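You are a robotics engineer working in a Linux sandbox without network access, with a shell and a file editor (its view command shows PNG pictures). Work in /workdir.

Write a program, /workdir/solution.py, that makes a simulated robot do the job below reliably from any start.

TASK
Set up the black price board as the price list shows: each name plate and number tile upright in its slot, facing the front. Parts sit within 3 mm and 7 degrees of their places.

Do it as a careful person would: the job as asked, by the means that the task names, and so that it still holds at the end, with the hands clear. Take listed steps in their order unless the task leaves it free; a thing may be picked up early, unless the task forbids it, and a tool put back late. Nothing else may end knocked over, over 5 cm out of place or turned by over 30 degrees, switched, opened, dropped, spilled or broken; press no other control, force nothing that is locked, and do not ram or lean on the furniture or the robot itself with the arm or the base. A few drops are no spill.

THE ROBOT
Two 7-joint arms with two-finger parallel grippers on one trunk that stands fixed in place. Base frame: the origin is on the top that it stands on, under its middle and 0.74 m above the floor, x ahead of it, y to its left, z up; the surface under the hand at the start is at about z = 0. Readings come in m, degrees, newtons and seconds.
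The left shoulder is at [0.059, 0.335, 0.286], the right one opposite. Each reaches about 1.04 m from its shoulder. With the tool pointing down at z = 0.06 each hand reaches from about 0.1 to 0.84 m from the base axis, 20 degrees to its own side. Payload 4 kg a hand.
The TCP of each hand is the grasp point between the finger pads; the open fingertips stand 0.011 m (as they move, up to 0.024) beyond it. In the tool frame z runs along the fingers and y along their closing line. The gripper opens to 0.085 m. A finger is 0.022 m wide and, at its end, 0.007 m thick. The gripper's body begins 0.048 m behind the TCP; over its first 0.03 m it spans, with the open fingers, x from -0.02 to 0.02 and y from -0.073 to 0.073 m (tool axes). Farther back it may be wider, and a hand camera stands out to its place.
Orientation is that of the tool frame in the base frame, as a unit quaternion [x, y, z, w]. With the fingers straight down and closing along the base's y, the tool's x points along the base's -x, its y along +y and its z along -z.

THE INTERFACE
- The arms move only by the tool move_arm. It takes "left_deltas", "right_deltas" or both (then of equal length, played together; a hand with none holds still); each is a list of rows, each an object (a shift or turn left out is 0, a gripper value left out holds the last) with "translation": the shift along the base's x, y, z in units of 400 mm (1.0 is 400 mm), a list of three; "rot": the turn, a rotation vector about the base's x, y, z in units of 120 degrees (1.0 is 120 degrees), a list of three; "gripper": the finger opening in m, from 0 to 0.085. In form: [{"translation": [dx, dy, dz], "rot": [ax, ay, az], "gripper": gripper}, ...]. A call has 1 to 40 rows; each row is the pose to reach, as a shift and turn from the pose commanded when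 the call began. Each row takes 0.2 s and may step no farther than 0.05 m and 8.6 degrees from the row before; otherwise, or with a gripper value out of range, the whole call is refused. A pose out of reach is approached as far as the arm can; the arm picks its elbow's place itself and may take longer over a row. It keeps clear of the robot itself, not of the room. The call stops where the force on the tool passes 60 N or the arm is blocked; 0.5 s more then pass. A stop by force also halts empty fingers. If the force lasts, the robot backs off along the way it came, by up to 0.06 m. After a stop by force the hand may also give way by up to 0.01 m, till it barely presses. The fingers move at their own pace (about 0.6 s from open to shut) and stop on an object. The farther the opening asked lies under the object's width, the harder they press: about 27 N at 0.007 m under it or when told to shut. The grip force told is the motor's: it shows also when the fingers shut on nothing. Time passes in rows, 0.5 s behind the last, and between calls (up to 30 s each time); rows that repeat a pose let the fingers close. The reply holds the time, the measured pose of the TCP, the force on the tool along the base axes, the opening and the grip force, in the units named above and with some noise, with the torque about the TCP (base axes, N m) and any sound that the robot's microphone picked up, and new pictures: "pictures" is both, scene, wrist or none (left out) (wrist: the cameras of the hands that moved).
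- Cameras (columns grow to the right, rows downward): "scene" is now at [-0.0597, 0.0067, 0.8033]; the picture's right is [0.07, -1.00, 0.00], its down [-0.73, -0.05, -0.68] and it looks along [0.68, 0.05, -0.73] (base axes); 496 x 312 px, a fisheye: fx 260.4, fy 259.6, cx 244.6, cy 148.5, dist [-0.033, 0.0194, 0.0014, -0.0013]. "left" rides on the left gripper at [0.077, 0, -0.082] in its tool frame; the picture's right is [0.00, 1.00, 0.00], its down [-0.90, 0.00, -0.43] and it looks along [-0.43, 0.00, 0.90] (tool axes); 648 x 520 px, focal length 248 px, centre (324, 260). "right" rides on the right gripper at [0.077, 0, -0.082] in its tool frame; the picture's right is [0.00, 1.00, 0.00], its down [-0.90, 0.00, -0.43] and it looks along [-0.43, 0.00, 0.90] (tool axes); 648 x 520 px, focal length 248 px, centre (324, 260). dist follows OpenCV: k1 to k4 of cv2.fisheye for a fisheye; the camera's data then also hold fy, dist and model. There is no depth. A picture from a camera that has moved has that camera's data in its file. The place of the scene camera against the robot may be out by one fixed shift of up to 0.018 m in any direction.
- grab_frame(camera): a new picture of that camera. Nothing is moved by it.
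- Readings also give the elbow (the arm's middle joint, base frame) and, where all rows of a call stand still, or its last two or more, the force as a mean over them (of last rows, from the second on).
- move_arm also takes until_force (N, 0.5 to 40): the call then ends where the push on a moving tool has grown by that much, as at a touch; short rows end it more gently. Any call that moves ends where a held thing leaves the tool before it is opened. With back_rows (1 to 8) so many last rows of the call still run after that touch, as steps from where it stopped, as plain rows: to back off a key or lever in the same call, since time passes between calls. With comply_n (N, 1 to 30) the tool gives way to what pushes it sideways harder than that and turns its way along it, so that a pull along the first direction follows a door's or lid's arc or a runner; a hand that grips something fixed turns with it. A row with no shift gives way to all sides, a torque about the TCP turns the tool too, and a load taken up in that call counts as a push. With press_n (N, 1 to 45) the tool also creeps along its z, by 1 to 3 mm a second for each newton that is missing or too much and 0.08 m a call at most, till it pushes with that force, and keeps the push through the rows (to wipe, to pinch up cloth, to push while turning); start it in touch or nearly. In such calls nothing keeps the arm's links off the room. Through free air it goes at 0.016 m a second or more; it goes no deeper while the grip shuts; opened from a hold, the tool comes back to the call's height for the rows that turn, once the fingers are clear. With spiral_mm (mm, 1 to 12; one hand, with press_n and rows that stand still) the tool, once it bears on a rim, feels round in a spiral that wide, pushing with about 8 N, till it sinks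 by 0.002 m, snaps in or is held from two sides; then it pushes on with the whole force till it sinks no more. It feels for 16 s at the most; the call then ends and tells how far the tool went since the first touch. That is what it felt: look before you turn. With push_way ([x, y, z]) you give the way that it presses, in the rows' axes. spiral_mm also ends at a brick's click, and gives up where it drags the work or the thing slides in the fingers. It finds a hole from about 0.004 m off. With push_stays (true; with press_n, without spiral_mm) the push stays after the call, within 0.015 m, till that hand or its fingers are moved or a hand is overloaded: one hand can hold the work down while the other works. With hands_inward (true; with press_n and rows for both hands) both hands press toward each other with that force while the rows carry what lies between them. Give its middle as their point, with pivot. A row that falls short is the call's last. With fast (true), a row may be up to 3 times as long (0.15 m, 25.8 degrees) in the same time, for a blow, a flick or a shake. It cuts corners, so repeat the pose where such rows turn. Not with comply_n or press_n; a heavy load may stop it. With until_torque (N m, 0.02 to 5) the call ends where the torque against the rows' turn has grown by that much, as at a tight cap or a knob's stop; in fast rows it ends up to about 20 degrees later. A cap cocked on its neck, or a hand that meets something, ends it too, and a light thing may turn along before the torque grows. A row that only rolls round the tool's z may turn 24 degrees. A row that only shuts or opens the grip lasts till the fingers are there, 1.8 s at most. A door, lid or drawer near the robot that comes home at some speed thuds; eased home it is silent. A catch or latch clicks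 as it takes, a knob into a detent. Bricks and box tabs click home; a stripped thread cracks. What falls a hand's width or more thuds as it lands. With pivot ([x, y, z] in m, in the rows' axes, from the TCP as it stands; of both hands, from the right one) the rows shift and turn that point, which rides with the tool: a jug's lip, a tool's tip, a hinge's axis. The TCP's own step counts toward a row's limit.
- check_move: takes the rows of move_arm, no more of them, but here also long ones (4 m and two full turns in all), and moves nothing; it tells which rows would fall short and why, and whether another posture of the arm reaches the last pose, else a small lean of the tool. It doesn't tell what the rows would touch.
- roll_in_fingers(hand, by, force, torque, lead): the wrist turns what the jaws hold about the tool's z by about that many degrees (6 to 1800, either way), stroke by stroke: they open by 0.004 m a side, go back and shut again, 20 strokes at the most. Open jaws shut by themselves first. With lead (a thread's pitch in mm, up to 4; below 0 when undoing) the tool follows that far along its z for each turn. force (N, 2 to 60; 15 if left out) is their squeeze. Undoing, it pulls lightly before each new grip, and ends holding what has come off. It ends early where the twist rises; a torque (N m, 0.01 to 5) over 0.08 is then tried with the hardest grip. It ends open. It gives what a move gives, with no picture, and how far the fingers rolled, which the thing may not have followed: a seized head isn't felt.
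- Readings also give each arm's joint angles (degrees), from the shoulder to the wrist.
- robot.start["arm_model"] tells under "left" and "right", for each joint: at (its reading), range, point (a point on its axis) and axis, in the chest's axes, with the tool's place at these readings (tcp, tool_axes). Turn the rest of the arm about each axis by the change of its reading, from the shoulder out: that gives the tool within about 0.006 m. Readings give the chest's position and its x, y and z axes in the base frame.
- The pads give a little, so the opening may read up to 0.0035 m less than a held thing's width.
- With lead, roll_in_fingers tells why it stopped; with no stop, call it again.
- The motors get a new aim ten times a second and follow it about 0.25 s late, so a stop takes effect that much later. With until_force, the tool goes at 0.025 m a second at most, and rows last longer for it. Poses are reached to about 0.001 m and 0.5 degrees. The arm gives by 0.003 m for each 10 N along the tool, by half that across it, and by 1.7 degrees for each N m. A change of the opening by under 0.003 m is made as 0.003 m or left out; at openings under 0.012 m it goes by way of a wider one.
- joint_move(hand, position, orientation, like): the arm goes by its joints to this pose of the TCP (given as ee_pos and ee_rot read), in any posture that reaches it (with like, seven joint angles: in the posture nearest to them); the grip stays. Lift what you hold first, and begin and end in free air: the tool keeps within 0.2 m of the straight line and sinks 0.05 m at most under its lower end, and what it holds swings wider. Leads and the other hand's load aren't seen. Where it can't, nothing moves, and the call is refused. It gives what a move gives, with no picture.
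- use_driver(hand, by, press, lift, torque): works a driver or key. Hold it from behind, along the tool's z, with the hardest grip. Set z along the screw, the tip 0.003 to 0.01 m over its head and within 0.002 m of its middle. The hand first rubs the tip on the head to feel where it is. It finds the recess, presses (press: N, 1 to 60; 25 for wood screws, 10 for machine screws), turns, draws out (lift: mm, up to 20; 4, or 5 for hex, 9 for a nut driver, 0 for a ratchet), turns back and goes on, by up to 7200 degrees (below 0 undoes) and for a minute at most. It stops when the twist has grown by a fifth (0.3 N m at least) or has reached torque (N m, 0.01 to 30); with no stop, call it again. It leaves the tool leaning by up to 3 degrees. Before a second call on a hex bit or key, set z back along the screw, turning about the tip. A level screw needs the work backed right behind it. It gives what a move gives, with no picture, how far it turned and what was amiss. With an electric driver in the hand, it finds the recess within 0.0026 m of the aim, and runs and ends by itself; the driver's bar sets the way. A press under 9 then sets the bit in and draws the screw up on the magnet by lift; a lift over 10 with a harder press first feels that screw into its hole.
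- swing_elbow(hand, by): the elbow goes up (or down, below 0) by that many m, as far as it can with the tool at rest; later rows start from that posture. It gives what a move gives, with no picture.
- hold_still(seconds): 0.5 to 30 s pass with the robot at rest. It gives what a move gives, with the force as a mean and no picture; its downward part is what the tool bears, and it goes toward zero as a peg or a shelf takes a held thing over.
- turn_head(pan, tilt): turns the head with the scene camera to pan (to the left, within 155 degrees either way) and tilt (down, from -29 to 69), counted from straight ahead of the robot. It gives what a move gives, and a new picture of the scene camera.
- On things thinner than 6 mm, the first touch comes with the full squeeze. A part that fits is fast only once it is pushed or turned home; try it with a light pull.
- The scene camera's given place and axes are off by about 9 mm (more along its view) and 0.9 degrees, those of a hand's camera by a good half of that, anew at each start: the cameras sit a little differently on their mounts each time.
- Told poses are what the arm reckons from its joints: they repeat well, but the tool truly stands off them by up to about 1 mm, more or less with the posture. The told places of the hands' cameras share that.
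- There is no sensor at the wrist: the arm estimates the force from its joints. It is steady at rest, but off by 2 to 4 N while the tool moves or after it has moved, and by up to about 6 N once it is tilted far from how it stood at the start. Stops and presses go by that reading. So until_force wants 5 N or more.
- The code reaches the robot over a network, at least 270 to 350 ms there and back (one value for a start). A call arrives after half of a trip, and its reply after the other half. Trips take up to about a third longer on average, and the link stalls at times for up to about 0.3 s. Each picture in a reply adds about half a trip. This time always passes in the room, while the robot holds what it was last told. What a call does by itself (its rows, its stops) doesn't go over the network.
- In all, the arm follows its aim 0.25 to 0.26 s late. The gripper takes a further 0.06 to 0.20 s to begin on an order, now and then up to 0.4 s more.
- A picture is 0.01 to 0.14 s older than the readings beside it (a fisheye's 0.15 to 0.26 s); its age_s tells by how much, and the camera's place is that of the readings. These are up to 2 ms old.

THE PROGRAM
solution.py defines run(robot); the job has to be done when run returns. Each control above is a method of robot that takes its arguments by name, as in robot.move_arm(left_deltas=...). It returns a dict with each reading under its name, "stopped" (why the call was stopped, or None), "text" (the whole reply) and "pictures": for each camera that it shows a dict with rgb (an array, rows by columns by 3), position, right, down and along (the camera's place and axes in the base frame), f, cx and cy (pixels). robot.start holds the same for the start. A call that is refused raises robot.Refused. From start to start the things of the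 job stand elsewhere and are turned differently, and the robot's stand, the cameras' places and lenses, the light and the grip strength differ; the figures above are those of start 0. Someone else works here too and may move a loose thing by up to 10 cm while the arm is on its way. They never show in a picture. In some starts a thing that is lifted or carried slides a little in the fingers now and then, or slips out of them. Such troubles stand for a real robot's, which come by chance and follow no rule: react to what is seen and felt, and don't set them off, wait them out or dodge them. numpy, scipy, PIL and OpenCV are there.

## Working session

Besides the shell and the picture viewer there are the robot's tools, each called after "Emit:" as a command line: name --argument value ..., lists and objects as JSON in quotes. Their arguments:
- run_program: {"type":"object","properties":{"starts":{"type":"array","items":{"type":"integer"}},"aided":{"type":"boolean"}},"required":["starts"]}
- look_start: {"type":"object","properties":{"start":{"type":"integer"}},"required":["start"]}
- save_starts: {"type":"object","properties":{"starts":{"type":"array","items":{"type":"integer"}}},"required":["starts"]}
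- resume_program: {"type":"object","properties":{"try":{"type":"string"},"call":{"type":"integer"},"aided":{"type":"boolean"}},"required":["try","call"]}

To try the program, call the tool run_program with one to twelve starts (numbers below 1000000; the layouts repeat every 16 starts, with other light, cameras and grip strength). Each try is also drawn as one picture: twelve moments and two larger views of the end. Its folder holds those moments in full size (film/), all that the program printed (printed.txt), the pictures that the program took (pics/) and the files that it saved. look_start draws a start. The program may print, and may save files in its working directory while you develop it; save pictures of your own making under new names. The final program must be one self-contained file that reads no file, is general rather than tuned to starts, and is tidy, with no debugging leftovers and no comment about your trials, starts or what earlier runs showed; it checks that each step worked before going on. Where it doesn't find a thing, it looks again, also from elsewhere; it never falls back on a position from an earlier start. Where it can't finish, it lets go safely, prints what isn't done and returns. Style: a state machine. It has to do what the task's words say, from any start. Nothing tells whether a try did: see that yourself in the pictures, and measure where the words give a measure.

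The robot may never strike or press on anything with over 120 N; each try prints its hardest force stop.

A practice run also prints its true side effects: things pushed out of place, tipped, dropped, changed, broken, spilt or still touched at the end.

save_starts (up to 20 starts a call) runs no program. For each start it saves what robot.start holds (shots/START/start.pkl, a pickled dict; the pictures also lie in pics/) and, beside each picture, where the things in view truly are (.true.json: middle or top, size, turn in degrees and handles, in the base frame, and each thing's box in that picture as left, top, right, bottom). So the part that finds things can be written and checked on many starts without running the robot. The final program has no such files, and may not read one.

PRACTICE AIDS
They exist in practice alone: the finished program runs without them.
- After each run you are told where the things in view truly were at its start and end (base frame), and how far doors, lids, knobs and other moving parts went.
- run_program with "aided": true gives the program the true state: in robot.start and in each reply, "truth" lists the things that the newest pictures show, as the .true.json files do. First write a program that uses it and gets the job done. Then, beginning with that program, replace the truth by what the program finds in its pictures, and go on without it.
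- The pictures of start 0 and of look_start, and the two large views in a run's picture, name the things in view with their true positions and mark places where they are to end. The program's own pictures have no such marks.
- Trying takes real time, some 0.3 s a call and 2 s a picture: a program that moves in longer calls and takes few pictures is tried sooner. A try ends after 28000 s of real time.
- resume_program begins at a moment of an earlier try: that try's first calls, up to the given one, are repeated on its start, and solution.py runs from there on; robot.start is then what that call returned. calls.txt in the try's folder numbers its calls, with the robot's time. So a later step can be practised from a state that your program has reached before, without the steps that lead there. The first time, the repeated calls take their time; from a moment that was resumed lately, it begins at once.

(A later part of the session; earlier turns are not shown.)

View /workdir/dev/m.png

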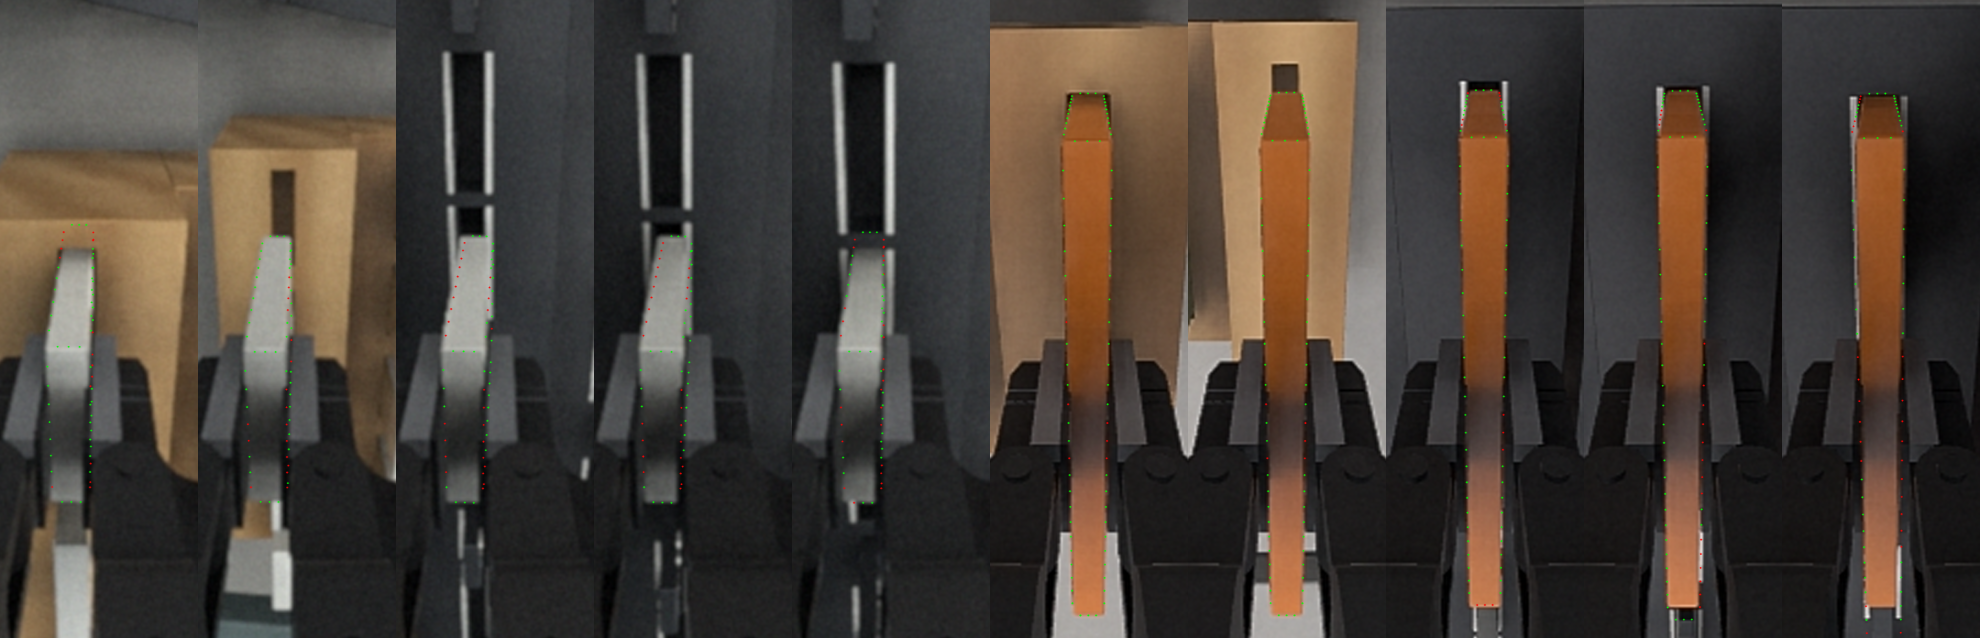

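```bash
cd /workdir && ls -la . dev runs && cat dev/p1_vision.py
```

```text
.:
total 36
drwxr-xr-x  7 agent agent 4096 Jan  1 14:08 .
drwxr-xr-x 22 root  root  4096 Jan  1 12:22 ..
drwxr-xr-x  3 agent agent 4096 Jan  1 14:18 dev
drwxr-xr-x  2 agent agent 4096 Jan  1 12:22 pics
drwxr-xr-x  8 agent agent 4096 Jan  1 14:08 runs
drwxr-xr-x 18 agent agent 4096 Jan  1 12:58 shots
-rw-r--r--  1 agent agent 1271 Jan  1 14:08 solution.py
drwxr-xr-x  3 agent agent 4096 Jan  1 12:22 start0

dev:
total 9808
drwxr-xr-x 3 agent agent    4096 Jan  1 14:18 .
drwxr-xr-x 7 agent agent    4096 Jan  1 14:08 ..
drwxr-xr-x 2 agent agent    4096 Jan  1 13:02 __pycache__
-rw-r--r-- 1 agent agent    1669 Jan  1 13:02 base.py
-rw-r--r-- 1 agent agent     751 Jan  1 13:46 cal0.pkl
-rw-r--r-- 1 agent agent    5021 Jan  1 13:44 geo.py
-rw-r--r-- 1 agent agent    2894 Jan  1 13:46 geo2.py
-rw-r--r-- 1 agent agent    2535 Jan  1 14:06 geo3.py
-rw-r--r-- 1 agent agent     957 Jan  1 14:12 lst.py
-rw-r--r-- 1 agent agent 1514055 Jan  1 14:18 m.png
-rw-r--r-- 1 agent agent 4140960 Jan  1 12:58 m0.png
-rw-r--r-- 1 agent agent 4294000 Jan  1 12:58 m1.png
-rw-r--r-- 1 agent agent     661 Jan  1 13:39 mont.py
-rw-r--r-- 1 agent agent   22597 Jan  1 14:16 p1_vision.py
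-rw-r--r-- 1 agent agent    1474 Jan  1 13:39 rect.py
-rw-r--r-- 1 agent agent    1779 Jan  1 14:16 t_cal.py
-rw-r--r-- 1 agent agent    1253 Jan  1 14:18 t_hold.py
-rw-r--r-- 1 agent agent    1604 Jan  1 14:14 t_search.py
-rw-r--r-- 1 agent agent     697 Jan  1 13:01 tab.py

runs:
total 32
drwxr-xr-x 8 agent agent 4096 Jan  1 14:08 .
drwxr-xr-x 7 agent agent 4096 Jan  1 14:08 ..
drwxr-xr-x 3 agent agent 4096 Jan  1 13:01 002_start11
drwxr-xr-x 4 agent agent 4096 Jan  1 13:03 003_start0
drwxr-xr-x 4 agent agent 4096 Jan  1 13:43 004_start0
drwxr-xr-x 4 agent agent 4096 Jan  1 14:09 005_start10
drwxr-xr-x 4 agent agent 4096 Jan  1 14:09 005_start4
drwxr-xr-x 4 agent agent 4096 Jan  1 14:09 005_start5
"""Set up the price board as the price list shows.

Everything is found with the hand cameras, by fitting box models to the edges
in a picture. A state machine (class Job) reads the list and the racks and then
carries one part after the other from its rack to its slot on the board.

Lengths are in m and angles in degrees; poses are 4 x 4 matrices. In the frame
of a stand or part, x runs to the right as seen from its front, y to its back
and z up.
"""
import itertools
from dataclasses import dataclass

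import cv2
import numpy as np
from numpy.linalg import inv, norm
from scipy.ndimage import gaussian_filter1d, map_coordinates
from scipy.optimize import least_squares, linear_sum_assignment
from scipy.spatial.transform import Rotation


class Trouble(Exception):
    """A step did not work."""


# ---------------------------------------------------------------- poses

def frame(shift=(0, 0, 0), turn=(0, 0, 0)):
    """Pose, or stack of poses, from a shift and a rotation vector."""
    axes = Rotation.from_rotvec(np.array(turn, float), degrees=True).as_matrix()
    pose = np.zeros(axes.shape[:-2] + (4, 4))
    pose[..., :3, :3], pose[..., :3, 3], pose[..., 3, 3] = axes, shift, 1
    return pose


def offset(six):
    return frame(six[..., :3], six[..., 3:])


def shift_and_turn(pose):
    return np.r_[pose[:3, 3], Rotation.from_matrix(pose[:3, :3]).as_rotvec(degrees=True)]


def apply(pose, points):
    return np.asarray(points) @ np.swapaxes(pose[..., :3, :3], -1, -2) + (
        pose[..., None, :3, 3] if pose.ndim > 2 else pose[:3, 3])


def yaw_of(pose):
    return np.degrees(np.arctan2(pose[1, 0], pose[0, 0]))


def level(pose):
    """The nearest pose that stands upright on the table."""
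    return frame((*pose[:2, 3], 0), (0, 0, yaw_of(pose)))


def raised(pose, by):
    return frame((0, 0, by)) @ pose


def unit(vectors):
    return vectors / np.maximum(norm(vectors, axis=-1, keepdims=True), 1e-12)


def wrap(angle):
    return (angle + 180) % 360 - 180


def grid(*axes):
    return np.array(list(itertools.product(*axes)), float)


# ---------------------------------------------------------------- pictures

DOWN = frame(turn=(0, 180, 0))
MOUNT = (frame(turn=(0, 0, -0.125)) @ frame((0.07695, 0, -0.0817), (0, -25.47, 0))
         @ frame(turn=(0, 0, 90)))
FINGERS = np.array([(268, 258), (380, 258), (404, 300), (455, 312), (648, 470),
                    (648, 520), (0, 520), (0, 470), (193, 312), (244, 300)])


class View:
    """A hand camera's picture, with the poses of the camera and the tool."""

    def __init__(self, picture, mount_error):
        self.rgb = picture["rgb"].astype(np.float32)
        self.f = picture["f"]
        self.centre = np.array([picture["cx"], picture["cy"]]) - 0.5
        axes = np.array([picture["right"], picture["down"], picture["along"]]).T
        self.told = frame(picture["position"], Rotation.from_matrix(axes).as_rotvec(degrees=True))
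        self.tool = self.told @ inv(MOUNT)
        self.camera = self.told @ mount_error
        self.free = np.zeros(self.rgb.shape[:2], np.uint8)
        self.free[4:-4, 4:-4] = 1
        cv2.fillPoly(self.free, [FINGERS], 0)
        self.directions = self.edge_directions()

    def project(self, pose, points):
        local = apply(inv(self.camera) @ pose, points)
        return self.centre + self.f * local[..., :2] / np.maximum(local[..., 2:], 1e-3)

    def nearest(self, image, pixels):
        """Values of an image at these pixels; those of its rim outside it."""
        rows, columns = self.free.shape
        at = (pixels + 0.5).astype(int)
        return image[at[..., 1].clip(0, rows - 1), at[..., 0].clip(0, columns - 1)]

    def colours(self, pixels):
        return np.stack([map_coordinates(self.rgb[..., c], [pixels[..., 1], pixels[..., 0]],
                                         order=1, mode="nearest") for c in range(3)], -1)

    def edge_directions(self):
        """Normals of colour steps and of bright lines, as vectors of twice their angle."""
        smooth = cv2.GaussianBlur(self.rgb, (0, 0), 0.8)
        dx, dy = (cv2.Sobel(smooth, -1, *order, scale=1 / 8) for order in ((1, 0), (0, 1)))
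        steps = np.dstack([(dx * dx - dy * dy).mean(2), (2 * dx * dy).mean(2)])
        steps /= (dx * dx + dy * dy).mean(2)[..., None] + 16
        xx, xy, yy = (cv2.Sobel(smooth.mean(2), -1, *order, scale=1 / 4)
                      for order in ((2, 0), (1, 1), (0, 2)))
        lines = np.dstack([yy - xx, -2 * xy]) * (xx + yy < 0)[..., None]
        lines /= norm(lines, axis=2, keepdims=True) + 8
        return [cv2.GaussianBlur(image, (0, 0), 1.0) for image in (steps, 1.5 * lines)]

    def table_colour(self):
        pixels = self.project(np.eye(4), grid(np.arange(0.05, 0.6, 0.01), np.arange(-0.6, 0.6, 0.01), [0]))
        colours = self.nearest(self.rgb, pixels[self.nearest(self.free, pixels) > 0])
        plain = colours[np.ptp(colours, axis=1) < 0.2 * colours.max(1)]
        return np.median(plain, axis=0) if len(plain) else np.full(3, 128.0)

    def materials(self):
        """For each material a map, from 0 to 1, of where the picture shows it."""
        def ramp(value, low, high):
            return np.clip((value - low) / (high - low), 0, 1)

        rgb = cv2.GaussianBlur(self.rgb, (0, 0), 0.8) / self.table_colour()
        red, green, blue = np.moveaxis(rgb, 2, 0)
        light = rgb.max(2)
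        chroma = np.ptp(rgb, axis=2) / (light + 0.15)
        coloured = ramp(chroma, 0.14, 0.24)
        warm = ramp((green - blue) / (np.abs(red - blue) + 0.02), 0.15, 0.3) * (red > green)
        vivid = np.maximum(ramp(chroma, 0.52, 0.62), ramp(chroma, 0.25, 0.35) * (1 - warm))
        white = ramp(light, 1.1, 1.25) * (1 - coloured)
        wood = coloured * warm
        return {"black": ramp(-light, -0.72, -0.6) * (1 - ramp(chroma, 0.25, 0.35)),
                "white": white, "vivid": vivid, "paper": ramp(light, 0.7, 0.9) * (1 - coloured),
                "tile rack": np.maximum(wood, 0.5 * white), "plate rack": np.maximum(wood, 0.7 * vivid)}


# ---------------------------------------------------------------- model fitting

STEP, LINE, LINE_END = range(3)


class Model:
    """A rigid thing: boxes that hide what is behind them, marks to fit, and
    patches of known material for finding it from afar."""

    def __init__(self):
        self.boxes, self.marks, self.patches, self.rim = [], [], [], []

    def add_box(self, middle, size):
        self.boxes.append((np.subtract(middle, np.divide(size, 2)), np.add(middle, np.divide(size, 2))))

    def add_edge(self, start, end, kind=STEP, pitch=0.008):
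        span = np.subtract(end, start)
        count = max(3, round(norm(span) / pitch))
        for share in (np.arange(count) + 1) / (count + 1):
            self.marks.append((*(start + share * span), *unit(span), kind))

    def add_outline(self, corners, pitch=0.008):
        for start, end in zip(corners, np.roll(corners, 1, axis=0)):
            self.add_edge(start, end, pitch=pitch)

    def visible_marks(self, view, pose, masked):
        marks = np.array(self.marks)
        rays = apply(inv(pose), view.camera[:3, 3]) - marks[:, :3]
        rays[rays == 0] = 1e-9
        shown = np.ones(len(marks), bool)
        for low, high in self.boxes:
            cuts = (np.array([low + 1e-4, high - 1e-4])[:, None] - marks[:, :3]) / rays
            shown &= cuts.max(0).min(1) < np.maximum(cuts.min(0).max(1), 0)
        if masked:
            shown &= view.nearest(view.free, view.project(pose, marks[:, :3])) > 0
        return marks[shown]


def rectangle(middle, size):
    """Corners of a level rectangle."""
    return middle + np.array([(-1, -1, 0), (1, -1, 0), (1, 1, 0), (-1, 1, 0)]) * (size[0] / 2, size[1] / 2, 0)


def mark_normals(view, pose, marks):
    """Where the marks fall in the picture, and the directions across them."""
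    pixels = view.project(pose, marks[:, :3])
    along = unit(view.project(pose, marks[:, :3] + 1e-3 * marks[:, 3:6]) - pixels)
    return pixels, np.where(marks[:, 6:] == LINE_END, along, along[:, ::-1] * (-1, 1))


def crosswise(marks):
    """Which marks fix a thing's place along its x."""
    return (np.abs(marks[:, 3]) < 0.5) | (marks[:, 6] == LINE_END)


def sweep(view, model, pose, offsets, masked=True):
    """Of these offsets from a pose, the one whose marks lie best on the picture's edges."""
    marks = model.visible_marks(view, pose, masked)
    marks = marks[marks[:, 6] != LINE_END]
    x, y = mark_normals(view, pose, marks)[1].T
    doubled = np.stack([x * x - y * y, 2 * x * y], 1) * np.where(crosswise(marks), 3, 1)[:, None]
    poses = pose @ offset(offsets)
    score = -1e-3 * norm(offsets / np.maximum(np.abs(offsets).max(0), 1e-9), axis=1)
    for kind in (STEP, LINE):
        some = marks[:, 6] == kind
        seen = view.nearest(view.directions[kind], view.project(poses, marks[some, :3]))
        score += np.einsum("pmk,mk->p", seen, doubled[some])
    return poses[score.argmax()]


def trace(view, pose, marks, reach):
    """The picture's edges within reach (pixels) of the marks: places, normals, which were found."""
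    pixels, normals = mark_normals(view, pose, marks)
    across = np.arange(-reach - 3, reach + 3.1, 0.25)
    sideways = normals[:, ::-1] * (-1, 1) * np.where(marks[:, 6:] == LINE_END, 0.4, 1)
    profiles = np.mean([view.colours((pixels + side * sideways)[:, None] + normals[:, None] * across[:, None])
                        for side in (-1, 0, 1)], axis=0)
    steps = norm(gaussian_filter1d(profiles, 3, axis=1, order=1), axis=2) * 4 / np.sqrt(3)
    lines = gaussian_filter1d(profiles.mean(2), 4.5, axis=1, order=2) * -16
    response = np.where(marks[:, 6:] == LINE, lines, steps)
    before, middle, after = response[:, :-2], response[:, 1:-1], response[:, 2:]
    across = across[1:-1]
    peak = (middle > before) & (middle >= after) & (middle > 2.5) & (np.abs(across) <= reach)
    merit = peak * np.sqrt(np.abs(middle)) * np.exp(-(across / reach) ** 2)
    best = np.arange(len(marks)), merit.argmax(1)
    bend = np.minimum((before - 2 * middle + after)[best], -1e-6)
    found = across[best[1]] + (0.125 * (before - after)[best] / bend).clip(-0.2, 0.2)
    return pixels + normals * found[:, None], normals, peak[best]


@dataclass
class Fit:
    pose: np.ndarray
    marks: np.ndarray
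    matched: np.ndarray

    @property
    def quality(self):
        """Share of matched marks, among the lengthwise or the crosswise ones, whichever is less."""
        cross = crosswise(self.marks)
        return min(self.matched[some].sum() / (some.sum() + 3) for some in (cross, ~cross))


def fit(view, model, prior, spread, start=None, masked=True, reaches=(4, 2.5, 1.5)):
    """Fit a model's marks to a picture. Spread: how far the pose may be from the prior, by axis."""
    spread = np.array(spread, float)
    six = np.zeros(6) if start is None else shift_and_turn(inv(prior) @ start) / spread
    probes = np.vstack([np.zeros(6), 1e-3 * np.eye(6)])
    for reach in reaches:
        pose = prior @ offset(six * spread)
        marks = model.visible_marks(view, pose, masked)
        if len(marks) < 6:
            return Fit(pose, marks, np.zeros(len(marks), bool))
        places, normals, found = trace(view, pose, marks, reach)
        for tolerance in (reach / 2, reach / 3, reach / 4, reach / 4):
            misses = ((view.project(prior @ offset((six + probes) * spread), marks[:, :3]) - places)
                      * normals).sum(2)
            slopes = (misses[1:] - misses[0]) / 1e-3
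            weighted = slopes * found / (1 + (misses[0] / tolerance) ** 2) / 0.4 ** 2
            six -= np.linalg.solve(weighted @ slopes.T + np.eye(6), weighted @ misses[0] + six)
    return Fit(prior @ offset(six * spread), marks, found & (np.abs(misses[0]) < 0.8))


def track(view, model, pose, calibrated, span=6):
    """Fit a thing that stands on the table near this pose."""
    pixel = norm(view.camera[:3, 3] - pose[:3, 3] - (0, 0, 0.06)) / view.f
    shifts = 2 * pixel * np.arange(-span, span + 1)
    turns = np.degrees(2 * pixel / 0.12) * np.arange(-4, 5)
    heights = [0] if calibrated else [-0.008, 0, 0.008]
    start = sweep(view, model, pose, grid(shifts, shifts, heights, [0], [0], turns))
    height, tilt = (0.0015, 0.2) if calibrated else (0.008, 0.8)
    return fit(view, model, level(start), (0.02, 0.02, height, tilt, tilt, 5), start)


def search(view, model, calibrated):
    """The best fit of a thing that may stand anywhere on the table."""
    maps = view.materials()
    maps = {name: np.where(view.free, image, 0.3) for name, image in maps.items()}
    material, points = model.patches[0]
    spots = grid(np.arange(0.05, 0.7, 0.01), np.arange(-0.7, 0.7, 0.01), [0])
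    pixels = view.project(np.eye(4), spots + (0, 0, points[:, 2].mean()))
    spots = spots[view.nearest(cv2.blur(maps[material], (21, 21)) * view.free, pixels) > 0.35]
    guesses = []
    for yaw in range(0, 360, 6):
        poses = frame(spots, np.tile((0, 0, yaw), (len(spots), 1)))
        score = sum(view.nearest(maps[name], view.project(poses, points)).mean(1)
                    for name, points in model.patches)
        if model.rim:
            rim = [view.nearest(maps[material], view.project(poses, points)) for points in model.rim]
            score -= np.min(rim, axis=0).mean(1)
        guesses += [(score[k], yaw, spots[k]) for k in np.argsort(-score)[:40]]
    tried = []
    for _, yaw, spot in sorted(guesses, key=lambda guess: -guess[0]):
        if len(tried) < 8 and all(abs(wrap(yaw - y)) > 10 or norm(spot - s) > 0.025 for y, s in tried):
            tried.append((yaw, spot))
    fits = [track(view, model, frame(spot, (0, 0, yaw)), calibrated) for yaw, spot in tried]
    return max(fits, key=lambda found: found.matched.sum() * found.quality, default=None)


def mount_error(sightings):
    """How a camera sits off its told place, from (view, board's pose) pairs."""
    corners = grid((-0.12, 0.12), (-0.06, 0.06), (0.02, 0.09))
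    seen = [apply(inv(view.camera) @ pose, corners) for view, pose in sightings]
    guess = level(sightings[-1][1])

    def misfit(values):
        board = apply(guess @ offset(values[6:]), corners)
        misses = [apply(view.told @ offset(values[:6]), local) - board
                  for (view, _), local in zip(sightings, seen)]
        spread = (0.006, 0.006, 0.006, 0.7, 0.7, 0.7, 1, 1, 0.0005, 0.1, 0.1, 10)
        return np.r_[np.ravel(misses) / 0.001, values / spread]

    return offset(least_squares(misfit, np.zeros(12), x_scale="jac").x[:6])


# ---------------------------------------------------------------- the things of the job

TILE, PLATE, THICK, TALL = 0.04, 0.12, 0.008, 0.06
FLOOR, DEPTH, PLAY = 0.01, 0.014, 0.0008


@dataclass(eq=False)
class Slot:
    stand: "Stand"
    row: int
    x: float
    width: float
    filled: bool

    @property
    def seat(self):
        """Pose of the middle of a seated part, in the stand's frame."""
        y, top = self.stand.step(self.row)
        return frame((self.x, y, top - DEPTH + TALL / 2))


class Stand:
    """A flight of steps with slots in them: the board or a rack."""

    def __init__(self, name, material, width, rows, run, rise, slots, filled):
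        self.name, self.material, self.width = name, material, width
        self.rows, self.run, self.rise = rows, run, rise
        self.slots = [Slot(self, row, x, size, filled) for row in range(rows) for x, size in slots]
        self.pose = None

    def step(self, row):
        return (row - (self.rows - 1) / 2) * self.run, FLOOR + DEPTH + row * self.rise

    def model(self):
        model, tops, rim = Model(), [], []
        for row in range(self.rows):
            y, top = self.step(row)
            model.add_box((0, y, top / 2), (self.width, self.run, top))
            corners = rectangle((0, y, top), (self.width, self.run))
            for side in range(4):
                if side != 2 or row == self.rows - 1:
                    model.add_edge(corners[side], corners[(side + 1) % 4], pitch=0.008 if side % 2 else 0.014)
            tops += list(grid(np.linspace(-0.44, 0.44, 8) * self.width, (y - 0.017, y + 0.017), [top]))
            rim += list(grid((-self.width / 2 - 0.015, self.width / 2 + 0.015), (y - 0.015, y + 0.015), [top]))
        for row, side in ((0, -1), (self.rows - 1, 1)):
            y, top = self.step(row)
            rim += list(grid(np.linspace(-0.4, 0.4, 6) * self.width, [y + side * (self.run / 2 + 0.015)], [top]))
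        model.patches.append((self.material, np.array(tops)))
        model.rim = [np.array(rim), np.array(rim) * (1, 1, 0)]
        for slot in self.slots:
            if slot.filled:
                model.add_box(slot.seat[:3, 3], (slot.width, THICK, TALL))
        self.add_details(model)
        return model

    def add_details(self, model):
        raise NotImplementedError


class Rack(Stand):
    def add_details(self, model):
        tops = []
        for slot in self.slots:
            if slot.filled:
                top = slot.seat[:3, 3] + (0, 0, TALL / 2)
                model.add_outline(rectangle(top, (slot.width, THICK)))
                tops += [top + (share * slot.width, 0, 0) for share in (-0.3, 0, 0.3)]
        if tops:
            model.patches.append(("white" if self.slots[0].width == TILE else "vivid", np.array(tops)))


class Board(Stand):
    TABS = ((-0.022, 0.026, 0.04), (0.048, 0.01, 0.012), (0.164, 0.026, 0.03))

    def __init__(self):
        super().__init__("price board", "black", 0.356, 3, 0.058, 0.03,
                         [(-0.098, PLATE), (0.018, TILE), (0.078, TILE), (0.124, TILE)], False)

    def add_details(self, model):
        for row in range(self.rows):
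            y, top = self.step(row)
            for x, width, height in self.TABS:
                model.add_box((x, y, top + height / 2), (width + 0.002, 0.008, height))
        for slot, side in itertools.product(self.slots, (-1, 1)):
            y, top = self.step(slot.row)
            ends = grid(slot.x + np.array([-1, 1]) * (slot.width / 2 + PLAY), [y + side * 0.00605], [top])
            model.add_edge(*ends, LINE)
            model.marks += 2 * [(*end, 1, 0, 0, LINE_END) for end in ends]


class PriceList:
    """The leaning card: for each step, from the lowest up, a coloured label and three digits."""
    name = "price list"
    CARD = frame((0, -0.0965, 0), (60, 0, 0))
    ROWS, DIGITS = (0.1125, 0.173, 0.2335), (0.08, 0.117, 0.142)
    LABEL_X, LABEL = -0.045, (0.152, 0.048)

    def __init__(self):
        self.pose = None

    def label_points(self, row):
        """Points on a label, around its lettering."""
        return apply(self.CARD, grid(self.LABEL_X + np.linspace(-0.065, 0.065, 8),
                                     self.ROWS[row] + np.array([-0.018, 0.018]), [0]))

    def model(self):
        model = Model()
        model.add_outline(apply(self.CARD, rectangle((0, 0.155, 0), (0.42, 0.304))), 0.02)
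        for y in self.ROWS:
            model.add_outline(apply(self.CARD, rectangle((self.LABEL_X, y, 0), self.LABEL)))
        paper = np.r_[grid((-0.13, 0.038), self.ROWS, [0]), grid(np.linspace(-0.19, 0.19, 8), (0.02, 0.065), [0])]
        model.patches = [("vivid", np.vstack([self.label_points(row) for row in range(3)])),
                         ("paper", apply(self.CARD, paper))]
        return model


def part_model(width):
    model = Model()
    model.add_box((0, 0, 0), (width, THICK, TALL))
    top, bottom = (rectangle((0, 0, z), (width, THICK)) for z in (TALL / 2, -TALL / 2))
    model.add_outline(top, 0.005)
    model.add_outline(bottom, 0.005)
    for start, end in zip(top, bottom):
        model.add_edge(start, end, pitch=0.006)
    return model


# ---------------------------------------------------------------- reading

def glyph(view, pose, size):
    """The dark sign on a patch of this size about a pose's origin (x right, y up), scaled to a norm."""
    def patch(x, y):
        points = np.stack(np.broadcast_arrays(x[None, :], y[:, None], 0.0), -1)
        return view.colours(view.project(pose, points.reshape(-1, 3))).mean(1).reshape(len(y), len(x))

    x, y = np.linspace(-0.5, 0.5, 36) * size[0], np.linspace(0.5, -0.5, 48) * size[1]
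    grey = patch(x, y)
    dark, light = np.percentile(grey, (3, 85))
    ink = ((light - grey) / max(light - dark, 1)).clip(0, 1)
    count, pieces, stats, middles = cv2.connectedComponentsWithStats((ink > 0.45).astype(np.uint8))
    if count < 2 or light - dark < 0.25 * light:
        return np.zeros(24 * 18)
    central = stats[1:, 4] / (1 + (norm(middles[1:] - (18, 24), axis=1) / 8) ** 2)
    ink *= cv2.dilate((pieces == 1 + central.argmax()).astype(np.uint8), np.ones((5, 5), np.uint8))
    moments = cv2.moments(ink)
    scale = np.sqrt(moments["mu02"] / moments["m00"]) / 5.5
    aspect = (x[1] - x[0]) / (y[0] - y[1])
    warp = np.array([[scale / aspect, 0, moments["m10"] / moments["m00"] - 8.5 * scale / aspect],
                     [0, scale, moments["m01"] / moments["m00"] - 11.5 * scale]])
    sign = cv2.warpAffine(ink, warp, (18, 24), flags=cv2.INTER_LINEAR | cv2.WARP_INVERSE_MAP)
    sign = cv2.GaussianBlur(sign, (0, 0), 0.7) - cv2.GaussianBlur(sign, (0, 0), 3)
    return unit((sign - sign.mean()).ravel())


def hue(view, pose, points):
    """The colour at these points as a unit vector, whatever its brightness and paleness."""
    colour = np.median(view.colours(view.project(pose, points)), axis=0) / view.table_colour()
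    return unit(colour - colour.mean())


def part_look(view, pose, width):
    """What tells a part at this pose from the others: a plate's colour or a tile's digit."""
    if width == PLATE:
        return hue(view, pose, grid(np.linspace(-0.05, 0.05, 15), [0], [TALL / 2]))
    return glyph(view, pose @ frame((0, -THICK / 2, 0.006), (90, 0, 0)), (0.032, 0.042))


def listed_look(view, pose, slot):
    """The same for what the price list at this pose shows for a slot of the board."""
    if slot.width == PLATE:
        return hue(view, pose, PriceList().label_points(slot.row))
    column = [other for other in slot.stand.slots if other.row == slot.row].index(slot) - 1
    place = frame((PriceList.DIGITS[column], PriceList.ROWS[slot.row] + 0.001, 0))
    return glyph(view, pose @ PriceList.CARD @ place, (0.028, 0.042))


def new_things():
    return (Board(),
            Rack("number rack", "tile rack", 0.22, 3, 0.058, 0.03,
                 [(x, TILE) for x in (-0.081, -0.027, 0.027, 0.081)], True),
            Rack("plate rack", "plate rack", 0.15, 4, 0.052, 0.026, [(0, PLATE)], True),
            PriceList())
```

```bash
cd /workdir && cat solution.py && cat dev/base.py && cat dev/t_hold.py && cat dev/t_cal.py && cat dev/t_search.py
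```

```text
import sys,os,json
sys.path.insert(0,'/workdir/dev')
from base import *
def run(robot):
    b=Bot(robot)
    T={}
    def note():
        for t in b.last['truth']: T[t['name']]=t
    b.go('right',[.38,-.33,.42],rz(-10)@DOWN,grip=.024,hold=2,pics='wrist'); note()
    b.go('left',[.38,.33,.42],rz(10)@DOWN,grip=.024,hold=2,pics='wrist'); note()
    for h,name,side in(('left','number nine tile',180),('right','gouda name plate',0)):
        t=T[name]; R=rz(t['yaw']+side)@DOWN; p=np.array(t['centre'])+[0,0,.032]
        b.go(h,p+[0,0,.15],R); b.go(h,p+[0,0,.04],R,hold=2,pics='wrist')
        b.go(h,p,R,step=.01,hold=1,pics='wrist')
        b.go(h,p,R,grip=0,hold=3,pics='wrist')
        b.go(h,p+[0,0,.08],R,step=.015,hold=2,pics='wrist')
        B=T['price board']; q=np.array(B['centre'][:2]+[0])+rz(B['yaw'])@[.078 if h=='left' else -.098,0,.054+.062]
        R2=rz(B['yaw']+side)@DOWN
        b.go(h,q+[0,0,.1],R2); b.go(h,q+[0,0,.02],R2,hold=2,pics='wrist'); b.go(h,q+[0,0,.004],R2,hold=2,pics='wrist')
        b.go(h,q+[0,0,-.018],R2,step=.004,until_force=6,pics='wrist'); print(b.last['text'][:300])
        b.go(h,b.pose(h)[0],R2,grip=.024,hold=3); b.go(h,q+[0,0,.05],R2,hold=2,pics='wrist')
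        b.go(h,[.38,.33 if h=='left' else -.33,.35],R2)
    b.save()
import numpy as np, pickle, os
from scipy.spatial.transform import Rotation as Rot
DOWN=np.diag([-1.,1.,-1.])
def rz(a): return Rot.from_euler('z',a,degrees=True).as_matrix()
def ry(a): return Rot.from_euler('y',a,degrees=True).as_matrix()
def rx(a): return Rot.from_euler('x',a,degrees=True).as_matrix()
class Bot:
    def __init__(s,robot):
        s.r=robot; s.last=robot.start; s.log=[]
        s.cmd={h:s.pose(h) for h in('left','right')}
    def pose(s,h):
        return np.array(s.last[h+'_ee_pos']),Rot.from_quat(s.last[h+'_ee_rot']).as_matrix()
    def go(s,h,p,R=None,grip=None,step=.04,turn=8,hold=0,pics=None,**kw):
        p0,R0=s.cmd[h]; R=R0 if R is None else R; p=np.array(p,float)
        w=Rot.from_matrix(R@R0.T).as_rotvec(degrees=True)
        n=max(1,int(np.ceil(max(np.linalg.norm(p-p0)/step,np.linalg.norm(w)/turn))))
        rows=[dict(translation=list((p-p0)*k/n/.4),rot=list(w*k/n/120)) for k in list(range(1,n+1))+[n]*hold]
        if grip is not None: rows[0]['gripper']=grip
        if pics: kw['pictures']=pics
        s.last=s.r.move_arm(**{h+'_deltas':rows},**kw)
        s.cmd[h]=(p,R)
        if s.last['stopped']:
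            print('STOP',s.last['stopped']); s.cmd[h]=s.pose(h)
        q,Q=s.pose(h)
        print(h,np.round(p,4),'err',np.round((q-p)*1000,1),np.round(Rot.from_matrix(Q@R.T).as_rotvec(degrees=True),2),'F',s.last[h+'_contact_force'],'w',s.last[h+'_width'],s.last[h+'_gripper_force'],s.last[h+'_joint angles'],'t',s.last['time_s'])
        if pics: s.log.append(s.last)
        return s.last
    def save(s): pickle.dump(s.log,open('log.pkl','wb'))
def truth(r,name): return [t for t in r['truth'] if t['name']==name]
from t_search import *
np.set_printoptions(precision=2,suppress=True,linewidth=200)
def mm(p): s=shift_and_turn(p); return np.r_[s[:3]*1000,s[3:]]
L=pickle.load(open('/workdir/runs/005_start10/log.pkl','rb')); T=truth(10)
P=[(h,l['pictures'][h],l) for l in L for h in l['pictures']]
board,nr,pr,lst=new_things(); ims=[]
for h,idx,w,side,sv in(('left',(4,5,6,7,8),TILE,180,1),('right',(12,13,14,15,16),PLATE,0,0)):
    S=[]
    for i in (sv,)+idx[2:]:
        v=View(P[i][1],np.eye(4)); f=track(v,board.model(),T['price board'],False); S.append((v,f.pose)); print(round(f.quality,2),end=' ')
    E=mount_error(S); print(mm(E))
    for i in idx:
        v=View(P[i][1],E); prior=v.tool@inv(frame((0,0,.032),(0,0,side))@DOWN); m=part_model(w)
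        for name,sp in(('tight',(.002,.003,.0007,.7,.5,.7)),('wide',(.008,.003,.008,.7,10,.7))):
            st=sweep(v,m,prior,grid(np.arange(-.003,.0031,.001),np.arange(-.004,.0041,.0005),[0],[0],[0],[0]),False)
            f=fit(v,m,prior,sp,st,False); e=inv(prior)@f.pose; c=np.array([w/2*(1 if side else -1),0,-.03])
            print(i,name,round(f.quality,2),f.matched.sum(),len(f.marks),mm(e),'corner',(apply(e,c)-c)*1000)
        ims.append(draw(v,f,4)[4*135:4*425,4*280:4*370])
mont(ims,'m.png',10,.55)
from t_search import *
np.set_printoptions(precision=2,suppress=True,linewidth=200)
L=pickle.load(open('/workdir/runs/004_start0/log.pkl','rb')); T=truth(0)
P=[(h,l['pictures'][h],l) for l in L for h in l['pictures']]
board,nr,pr,lst=new_things()
def mm(p): s=shift_and_turn(p); return np.r_[s[:3]*1000,s[3:]]
print('mount',np.mean([mm(inv(frame(l[h+'_ee_pos'],Rotation.from_quat(l[h+'_ee_rot']).as_rotvec(degrees=True)))@View(p,np.eye(4)).tool) for h,p,l in P],0))
E={}
for h,idx in(('left',range(1,14)),('right',range(30,39))):
    S=[]
    for i in idx:
        v=View(P[i][1],np.eye(4)); f=track(v,board.model(),T['price board'],False); S.append((v,f.pose))
    E[h]=mount_error(S); print(h,mm(E[h]))
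    for sub in(S[::2],S[1::2],S[:5],S[4:]): print('   sub',mm(mount_error(sub)))
    for i in idx:
        v=View(P[i][1],E[h]); f=track(v,board.model(),T['price board'],True); print('  ',round(f.quality,2),mm(inv(T['price board'])@f.pose))
v=View(P[0][1],E['left']); fl=search(v,lst.model(),True); print(fl.quality)
want=[listed_look(v,fl.pose,s) for s in board.slots]
ims=[w.reshape(24,18) for w in want if len(w)>3]+[np.zeros((24,18))]*3
for i in(17,18):
    v=View(P[i][1],E['left']); f=track(v,nr.model(),T['number rack'],True); print(f.quality,mm(inv(T['number rack'])@f.pose))
    have=[part_look(v,f.pose@s.seat,TILE) for s in nr.slots]; ims+=[w.reshape(24,18) for w in have]
print(np.array([w for w in want if len(w)>3])@np.array(have).T)
v=View(P[23][1],E['right']); f=track(v,pr.model(),T['plate rack'],True); print(f.quality,mm(inv(T['plate rack'])@f.pose))
print(np.array([w for w in want if len(w)==3])@np.array([part_look(v,f.pose@s.seat,PLATE) for s in pr.slots]).T)
mont([cv2.cvtColor((128+i*900).clip(0,255).astype(np.uint8),8) for i in ims],'m.png',12,4)
import pickle,json,time,sys
from p1_vision import *
from mont import mont
def truth(i):
    T={}
    for c in ['scene','left','right']:
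        for t in json.load(open(f'/workdir/shots/{i}/pics/000_{c}.true.json'))['things']: T[t['name']]=frame((*t['centre'][:2],0),(0,0,t['yaw']))
    if 'plate rack' not in T: T['plate rack']=T['gouda name plate']@frame((0,-.078,0))
    for k,v in {4:(.267,.502,-126),5:(.41,.479,-92),10:(.206,.167,-83)}.items():
        if k==i: T['number rack']=frame((*v[:2],0),(0,0,v[2]))
    if i==0: T['price list']=frame((.597,-.049,0),(0,0,-91))
    return T
def draw(v,f,z=2):
    im=cv2.resize(v.rgb[...,::-1].astype(np.uint8),None,fx=z,fy=z,interpolation=cv2.INTER_CUBIC)
    for ff in (f if isinstance(f,list) else [f]):
      if len(ff.marks):
        for u,m in zip(v.project(ff.pose,ff.marks[:,:3]),ff.matched): cv2.circle(im,tuple(((u*z+(z-1)/2)*16).astype(int).clip(-9999,99999).tolist()),18,(0,255,0) if m else (0,0,255),-1,cv2.LINE_AA,4)
    return im
if __name__=='__main__':
  for i in range(16):
    s=pickle.load(open(f'/workdir/shots/{i}/start.pkl','rb')); T=truth(i); line=f'{i:2d} '
    for h in('left','right'):
        v=View(s['pictures'][h],np.eye(4)); t0=time.time()
        for th in new_things():
            f=search(v,th.model(),False)
            if f is None: line+=' none'.ljust(19); continue
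            e=shift_and_turn(inv(T[th.name])@f.pose) if th.name in T else np.full(6,np.nan)
            line+=f' {f.quality:.2f}/{len(f.marks):3d} {norm(e[:2])*1000:3.0f},{e[5]:4.0f} '
        line+=f'|{time.time()-t0:.0f}s|'
    print(line,flush=True)
```

```bash
cd /workdir/dev && python3 t_hold.py; ls ../runs/005_start10/pics | head -50
```

```text
0.88 0.82 0.87 0.26 [ 7.84  3.67 -2.5   0.24 -0.17 -0.77]
4 tight 0.63 44 63 [-0.67 -2.35  1.12  0.22 -0.32  0.35] corner [-0.5  -2.11  1.24]
4 wide 0.67 47 63 [ 1.46 -2.46  2.95  0.34 -1.59  0.25] corner [ 2.28 -2.2   3.52]
5 tight 0.56 47 63 [-2.77 -2.35 -0.43 -0.   -0.32  0.81] corner [-2.61 -2.07 -0.32]
5 wide 0.48 46 63 [-3.1  -2.31 -1.07 -0.05 -0.5   0.77] corner [-2.84 -2.06 -0.89]
6 tight 0.44 36 63 [-2.7  -2.69 -0.42 -1.2  -0.28 -0.19] corner [-2.55 -3.38 -0.32]
6 wide 0.44 35 63 [-2.81 -2.68 -0.61 -1.21 -0.34 -0.2 ] corner [-2.64 -3.38 -0.49]
7 tight 0.48 35 63 [-2.75 -2.72 -0.46 -1.46 -0.29 -0.17] corner [-2.6  -3.54 -0.35]
7 wide 0.48 36 63 [-2.88 -2.72 -0.67 -1.47 -0.35 -0.17] corner [-2.7  -3.54 -0.53]
8 tight 0.37 35 63 [-1.56 -2.15  0.52  0.47 -1.01  0.43] corner [-1.03 -1.75  0.87]
8 wide 0.37 35 63 [-1.51 -2.15  0.54  0.47 -1.13  0.43] corner [-0.92 -1.75  0.94]
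0.95 0.89 0.51 0.58 [-3.21  0.45 -1.54  0.23  0.12  0.17]
12 tight 0.82 71 77 [ 0.54 -2.63 -3.18  0.39  0.26  0.17] corner [ 0.41 -2.6  -2.91]
12 wide 0.82 71 77 [ 0.65 -2.63 -3.44  0.38  0.17  0.16] corner [ 0.56 -2.6  -3.27]
13 tight 0.84 72 77 [ 0.37 -2.51 -3.04  0.59  0.35  0.25] corner [ 0.19 -2.46 -2.68]
13 wide 0.84 72 77 [ 0.49 -2.52 -3.31  0.58  0.24  0.23] corner [ 0.37 -2.46 -3.06]
14 tight 0.66 62 77 [-0.25 -2.49 -2.07  0.3   0.19  0.29] corner [-0.35 -2.64 -1.87]
14 wide 0.59 64 77 [ 0.26 -2.59 -5.71  0.22  0.46  0.2 ] corner [ 0.02 -2.69 -5.23]
15 tight 0.65 56 77 [-0.26 -2.67 -1.69 -0.24  0.05  0.27] corner [-0.28 -3.07 -1.64]
15 wide 0.67 58 77 [-0.19 -2.67 -1.95 -0.23  0.01  0.25] corner [-0.19 -3.05 -1.94]
16 tight 0.49 44 77 [-0.15 -2.54  0.81 -0.01 -0.56  0.64] corner [ 0.15 -3.22  0.23]
16 wide 0.55 47 77 [-0.57 -2.57  3.98  0.01 -0.86  0.7 ] corner [-0.11 -3.29  3.09]
000_left.json
000_left.png
000_right.json
000_right.png
000_scene.json
000_scene.png
001_right.json
001_right.png
002_left.json
002_left.png
005_left.json
005_left.png
006_left.json
006_left.png
007_left.json
007_left.png
009_left.json
009_left.png
012_left.json
012_left.png
013_left.json
013_left.png
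014_left.json
014_left.png
017_left.json
017_left.png
021_right.json
021_right.png
022_right.json
022_right.png
024_right.json
024_right.png
025_right.json
025_right.png
028_right.json
028_right.png
029_right.json
029_right.png
030_right.json
030_right.png
033_right.json
033_right.png
```

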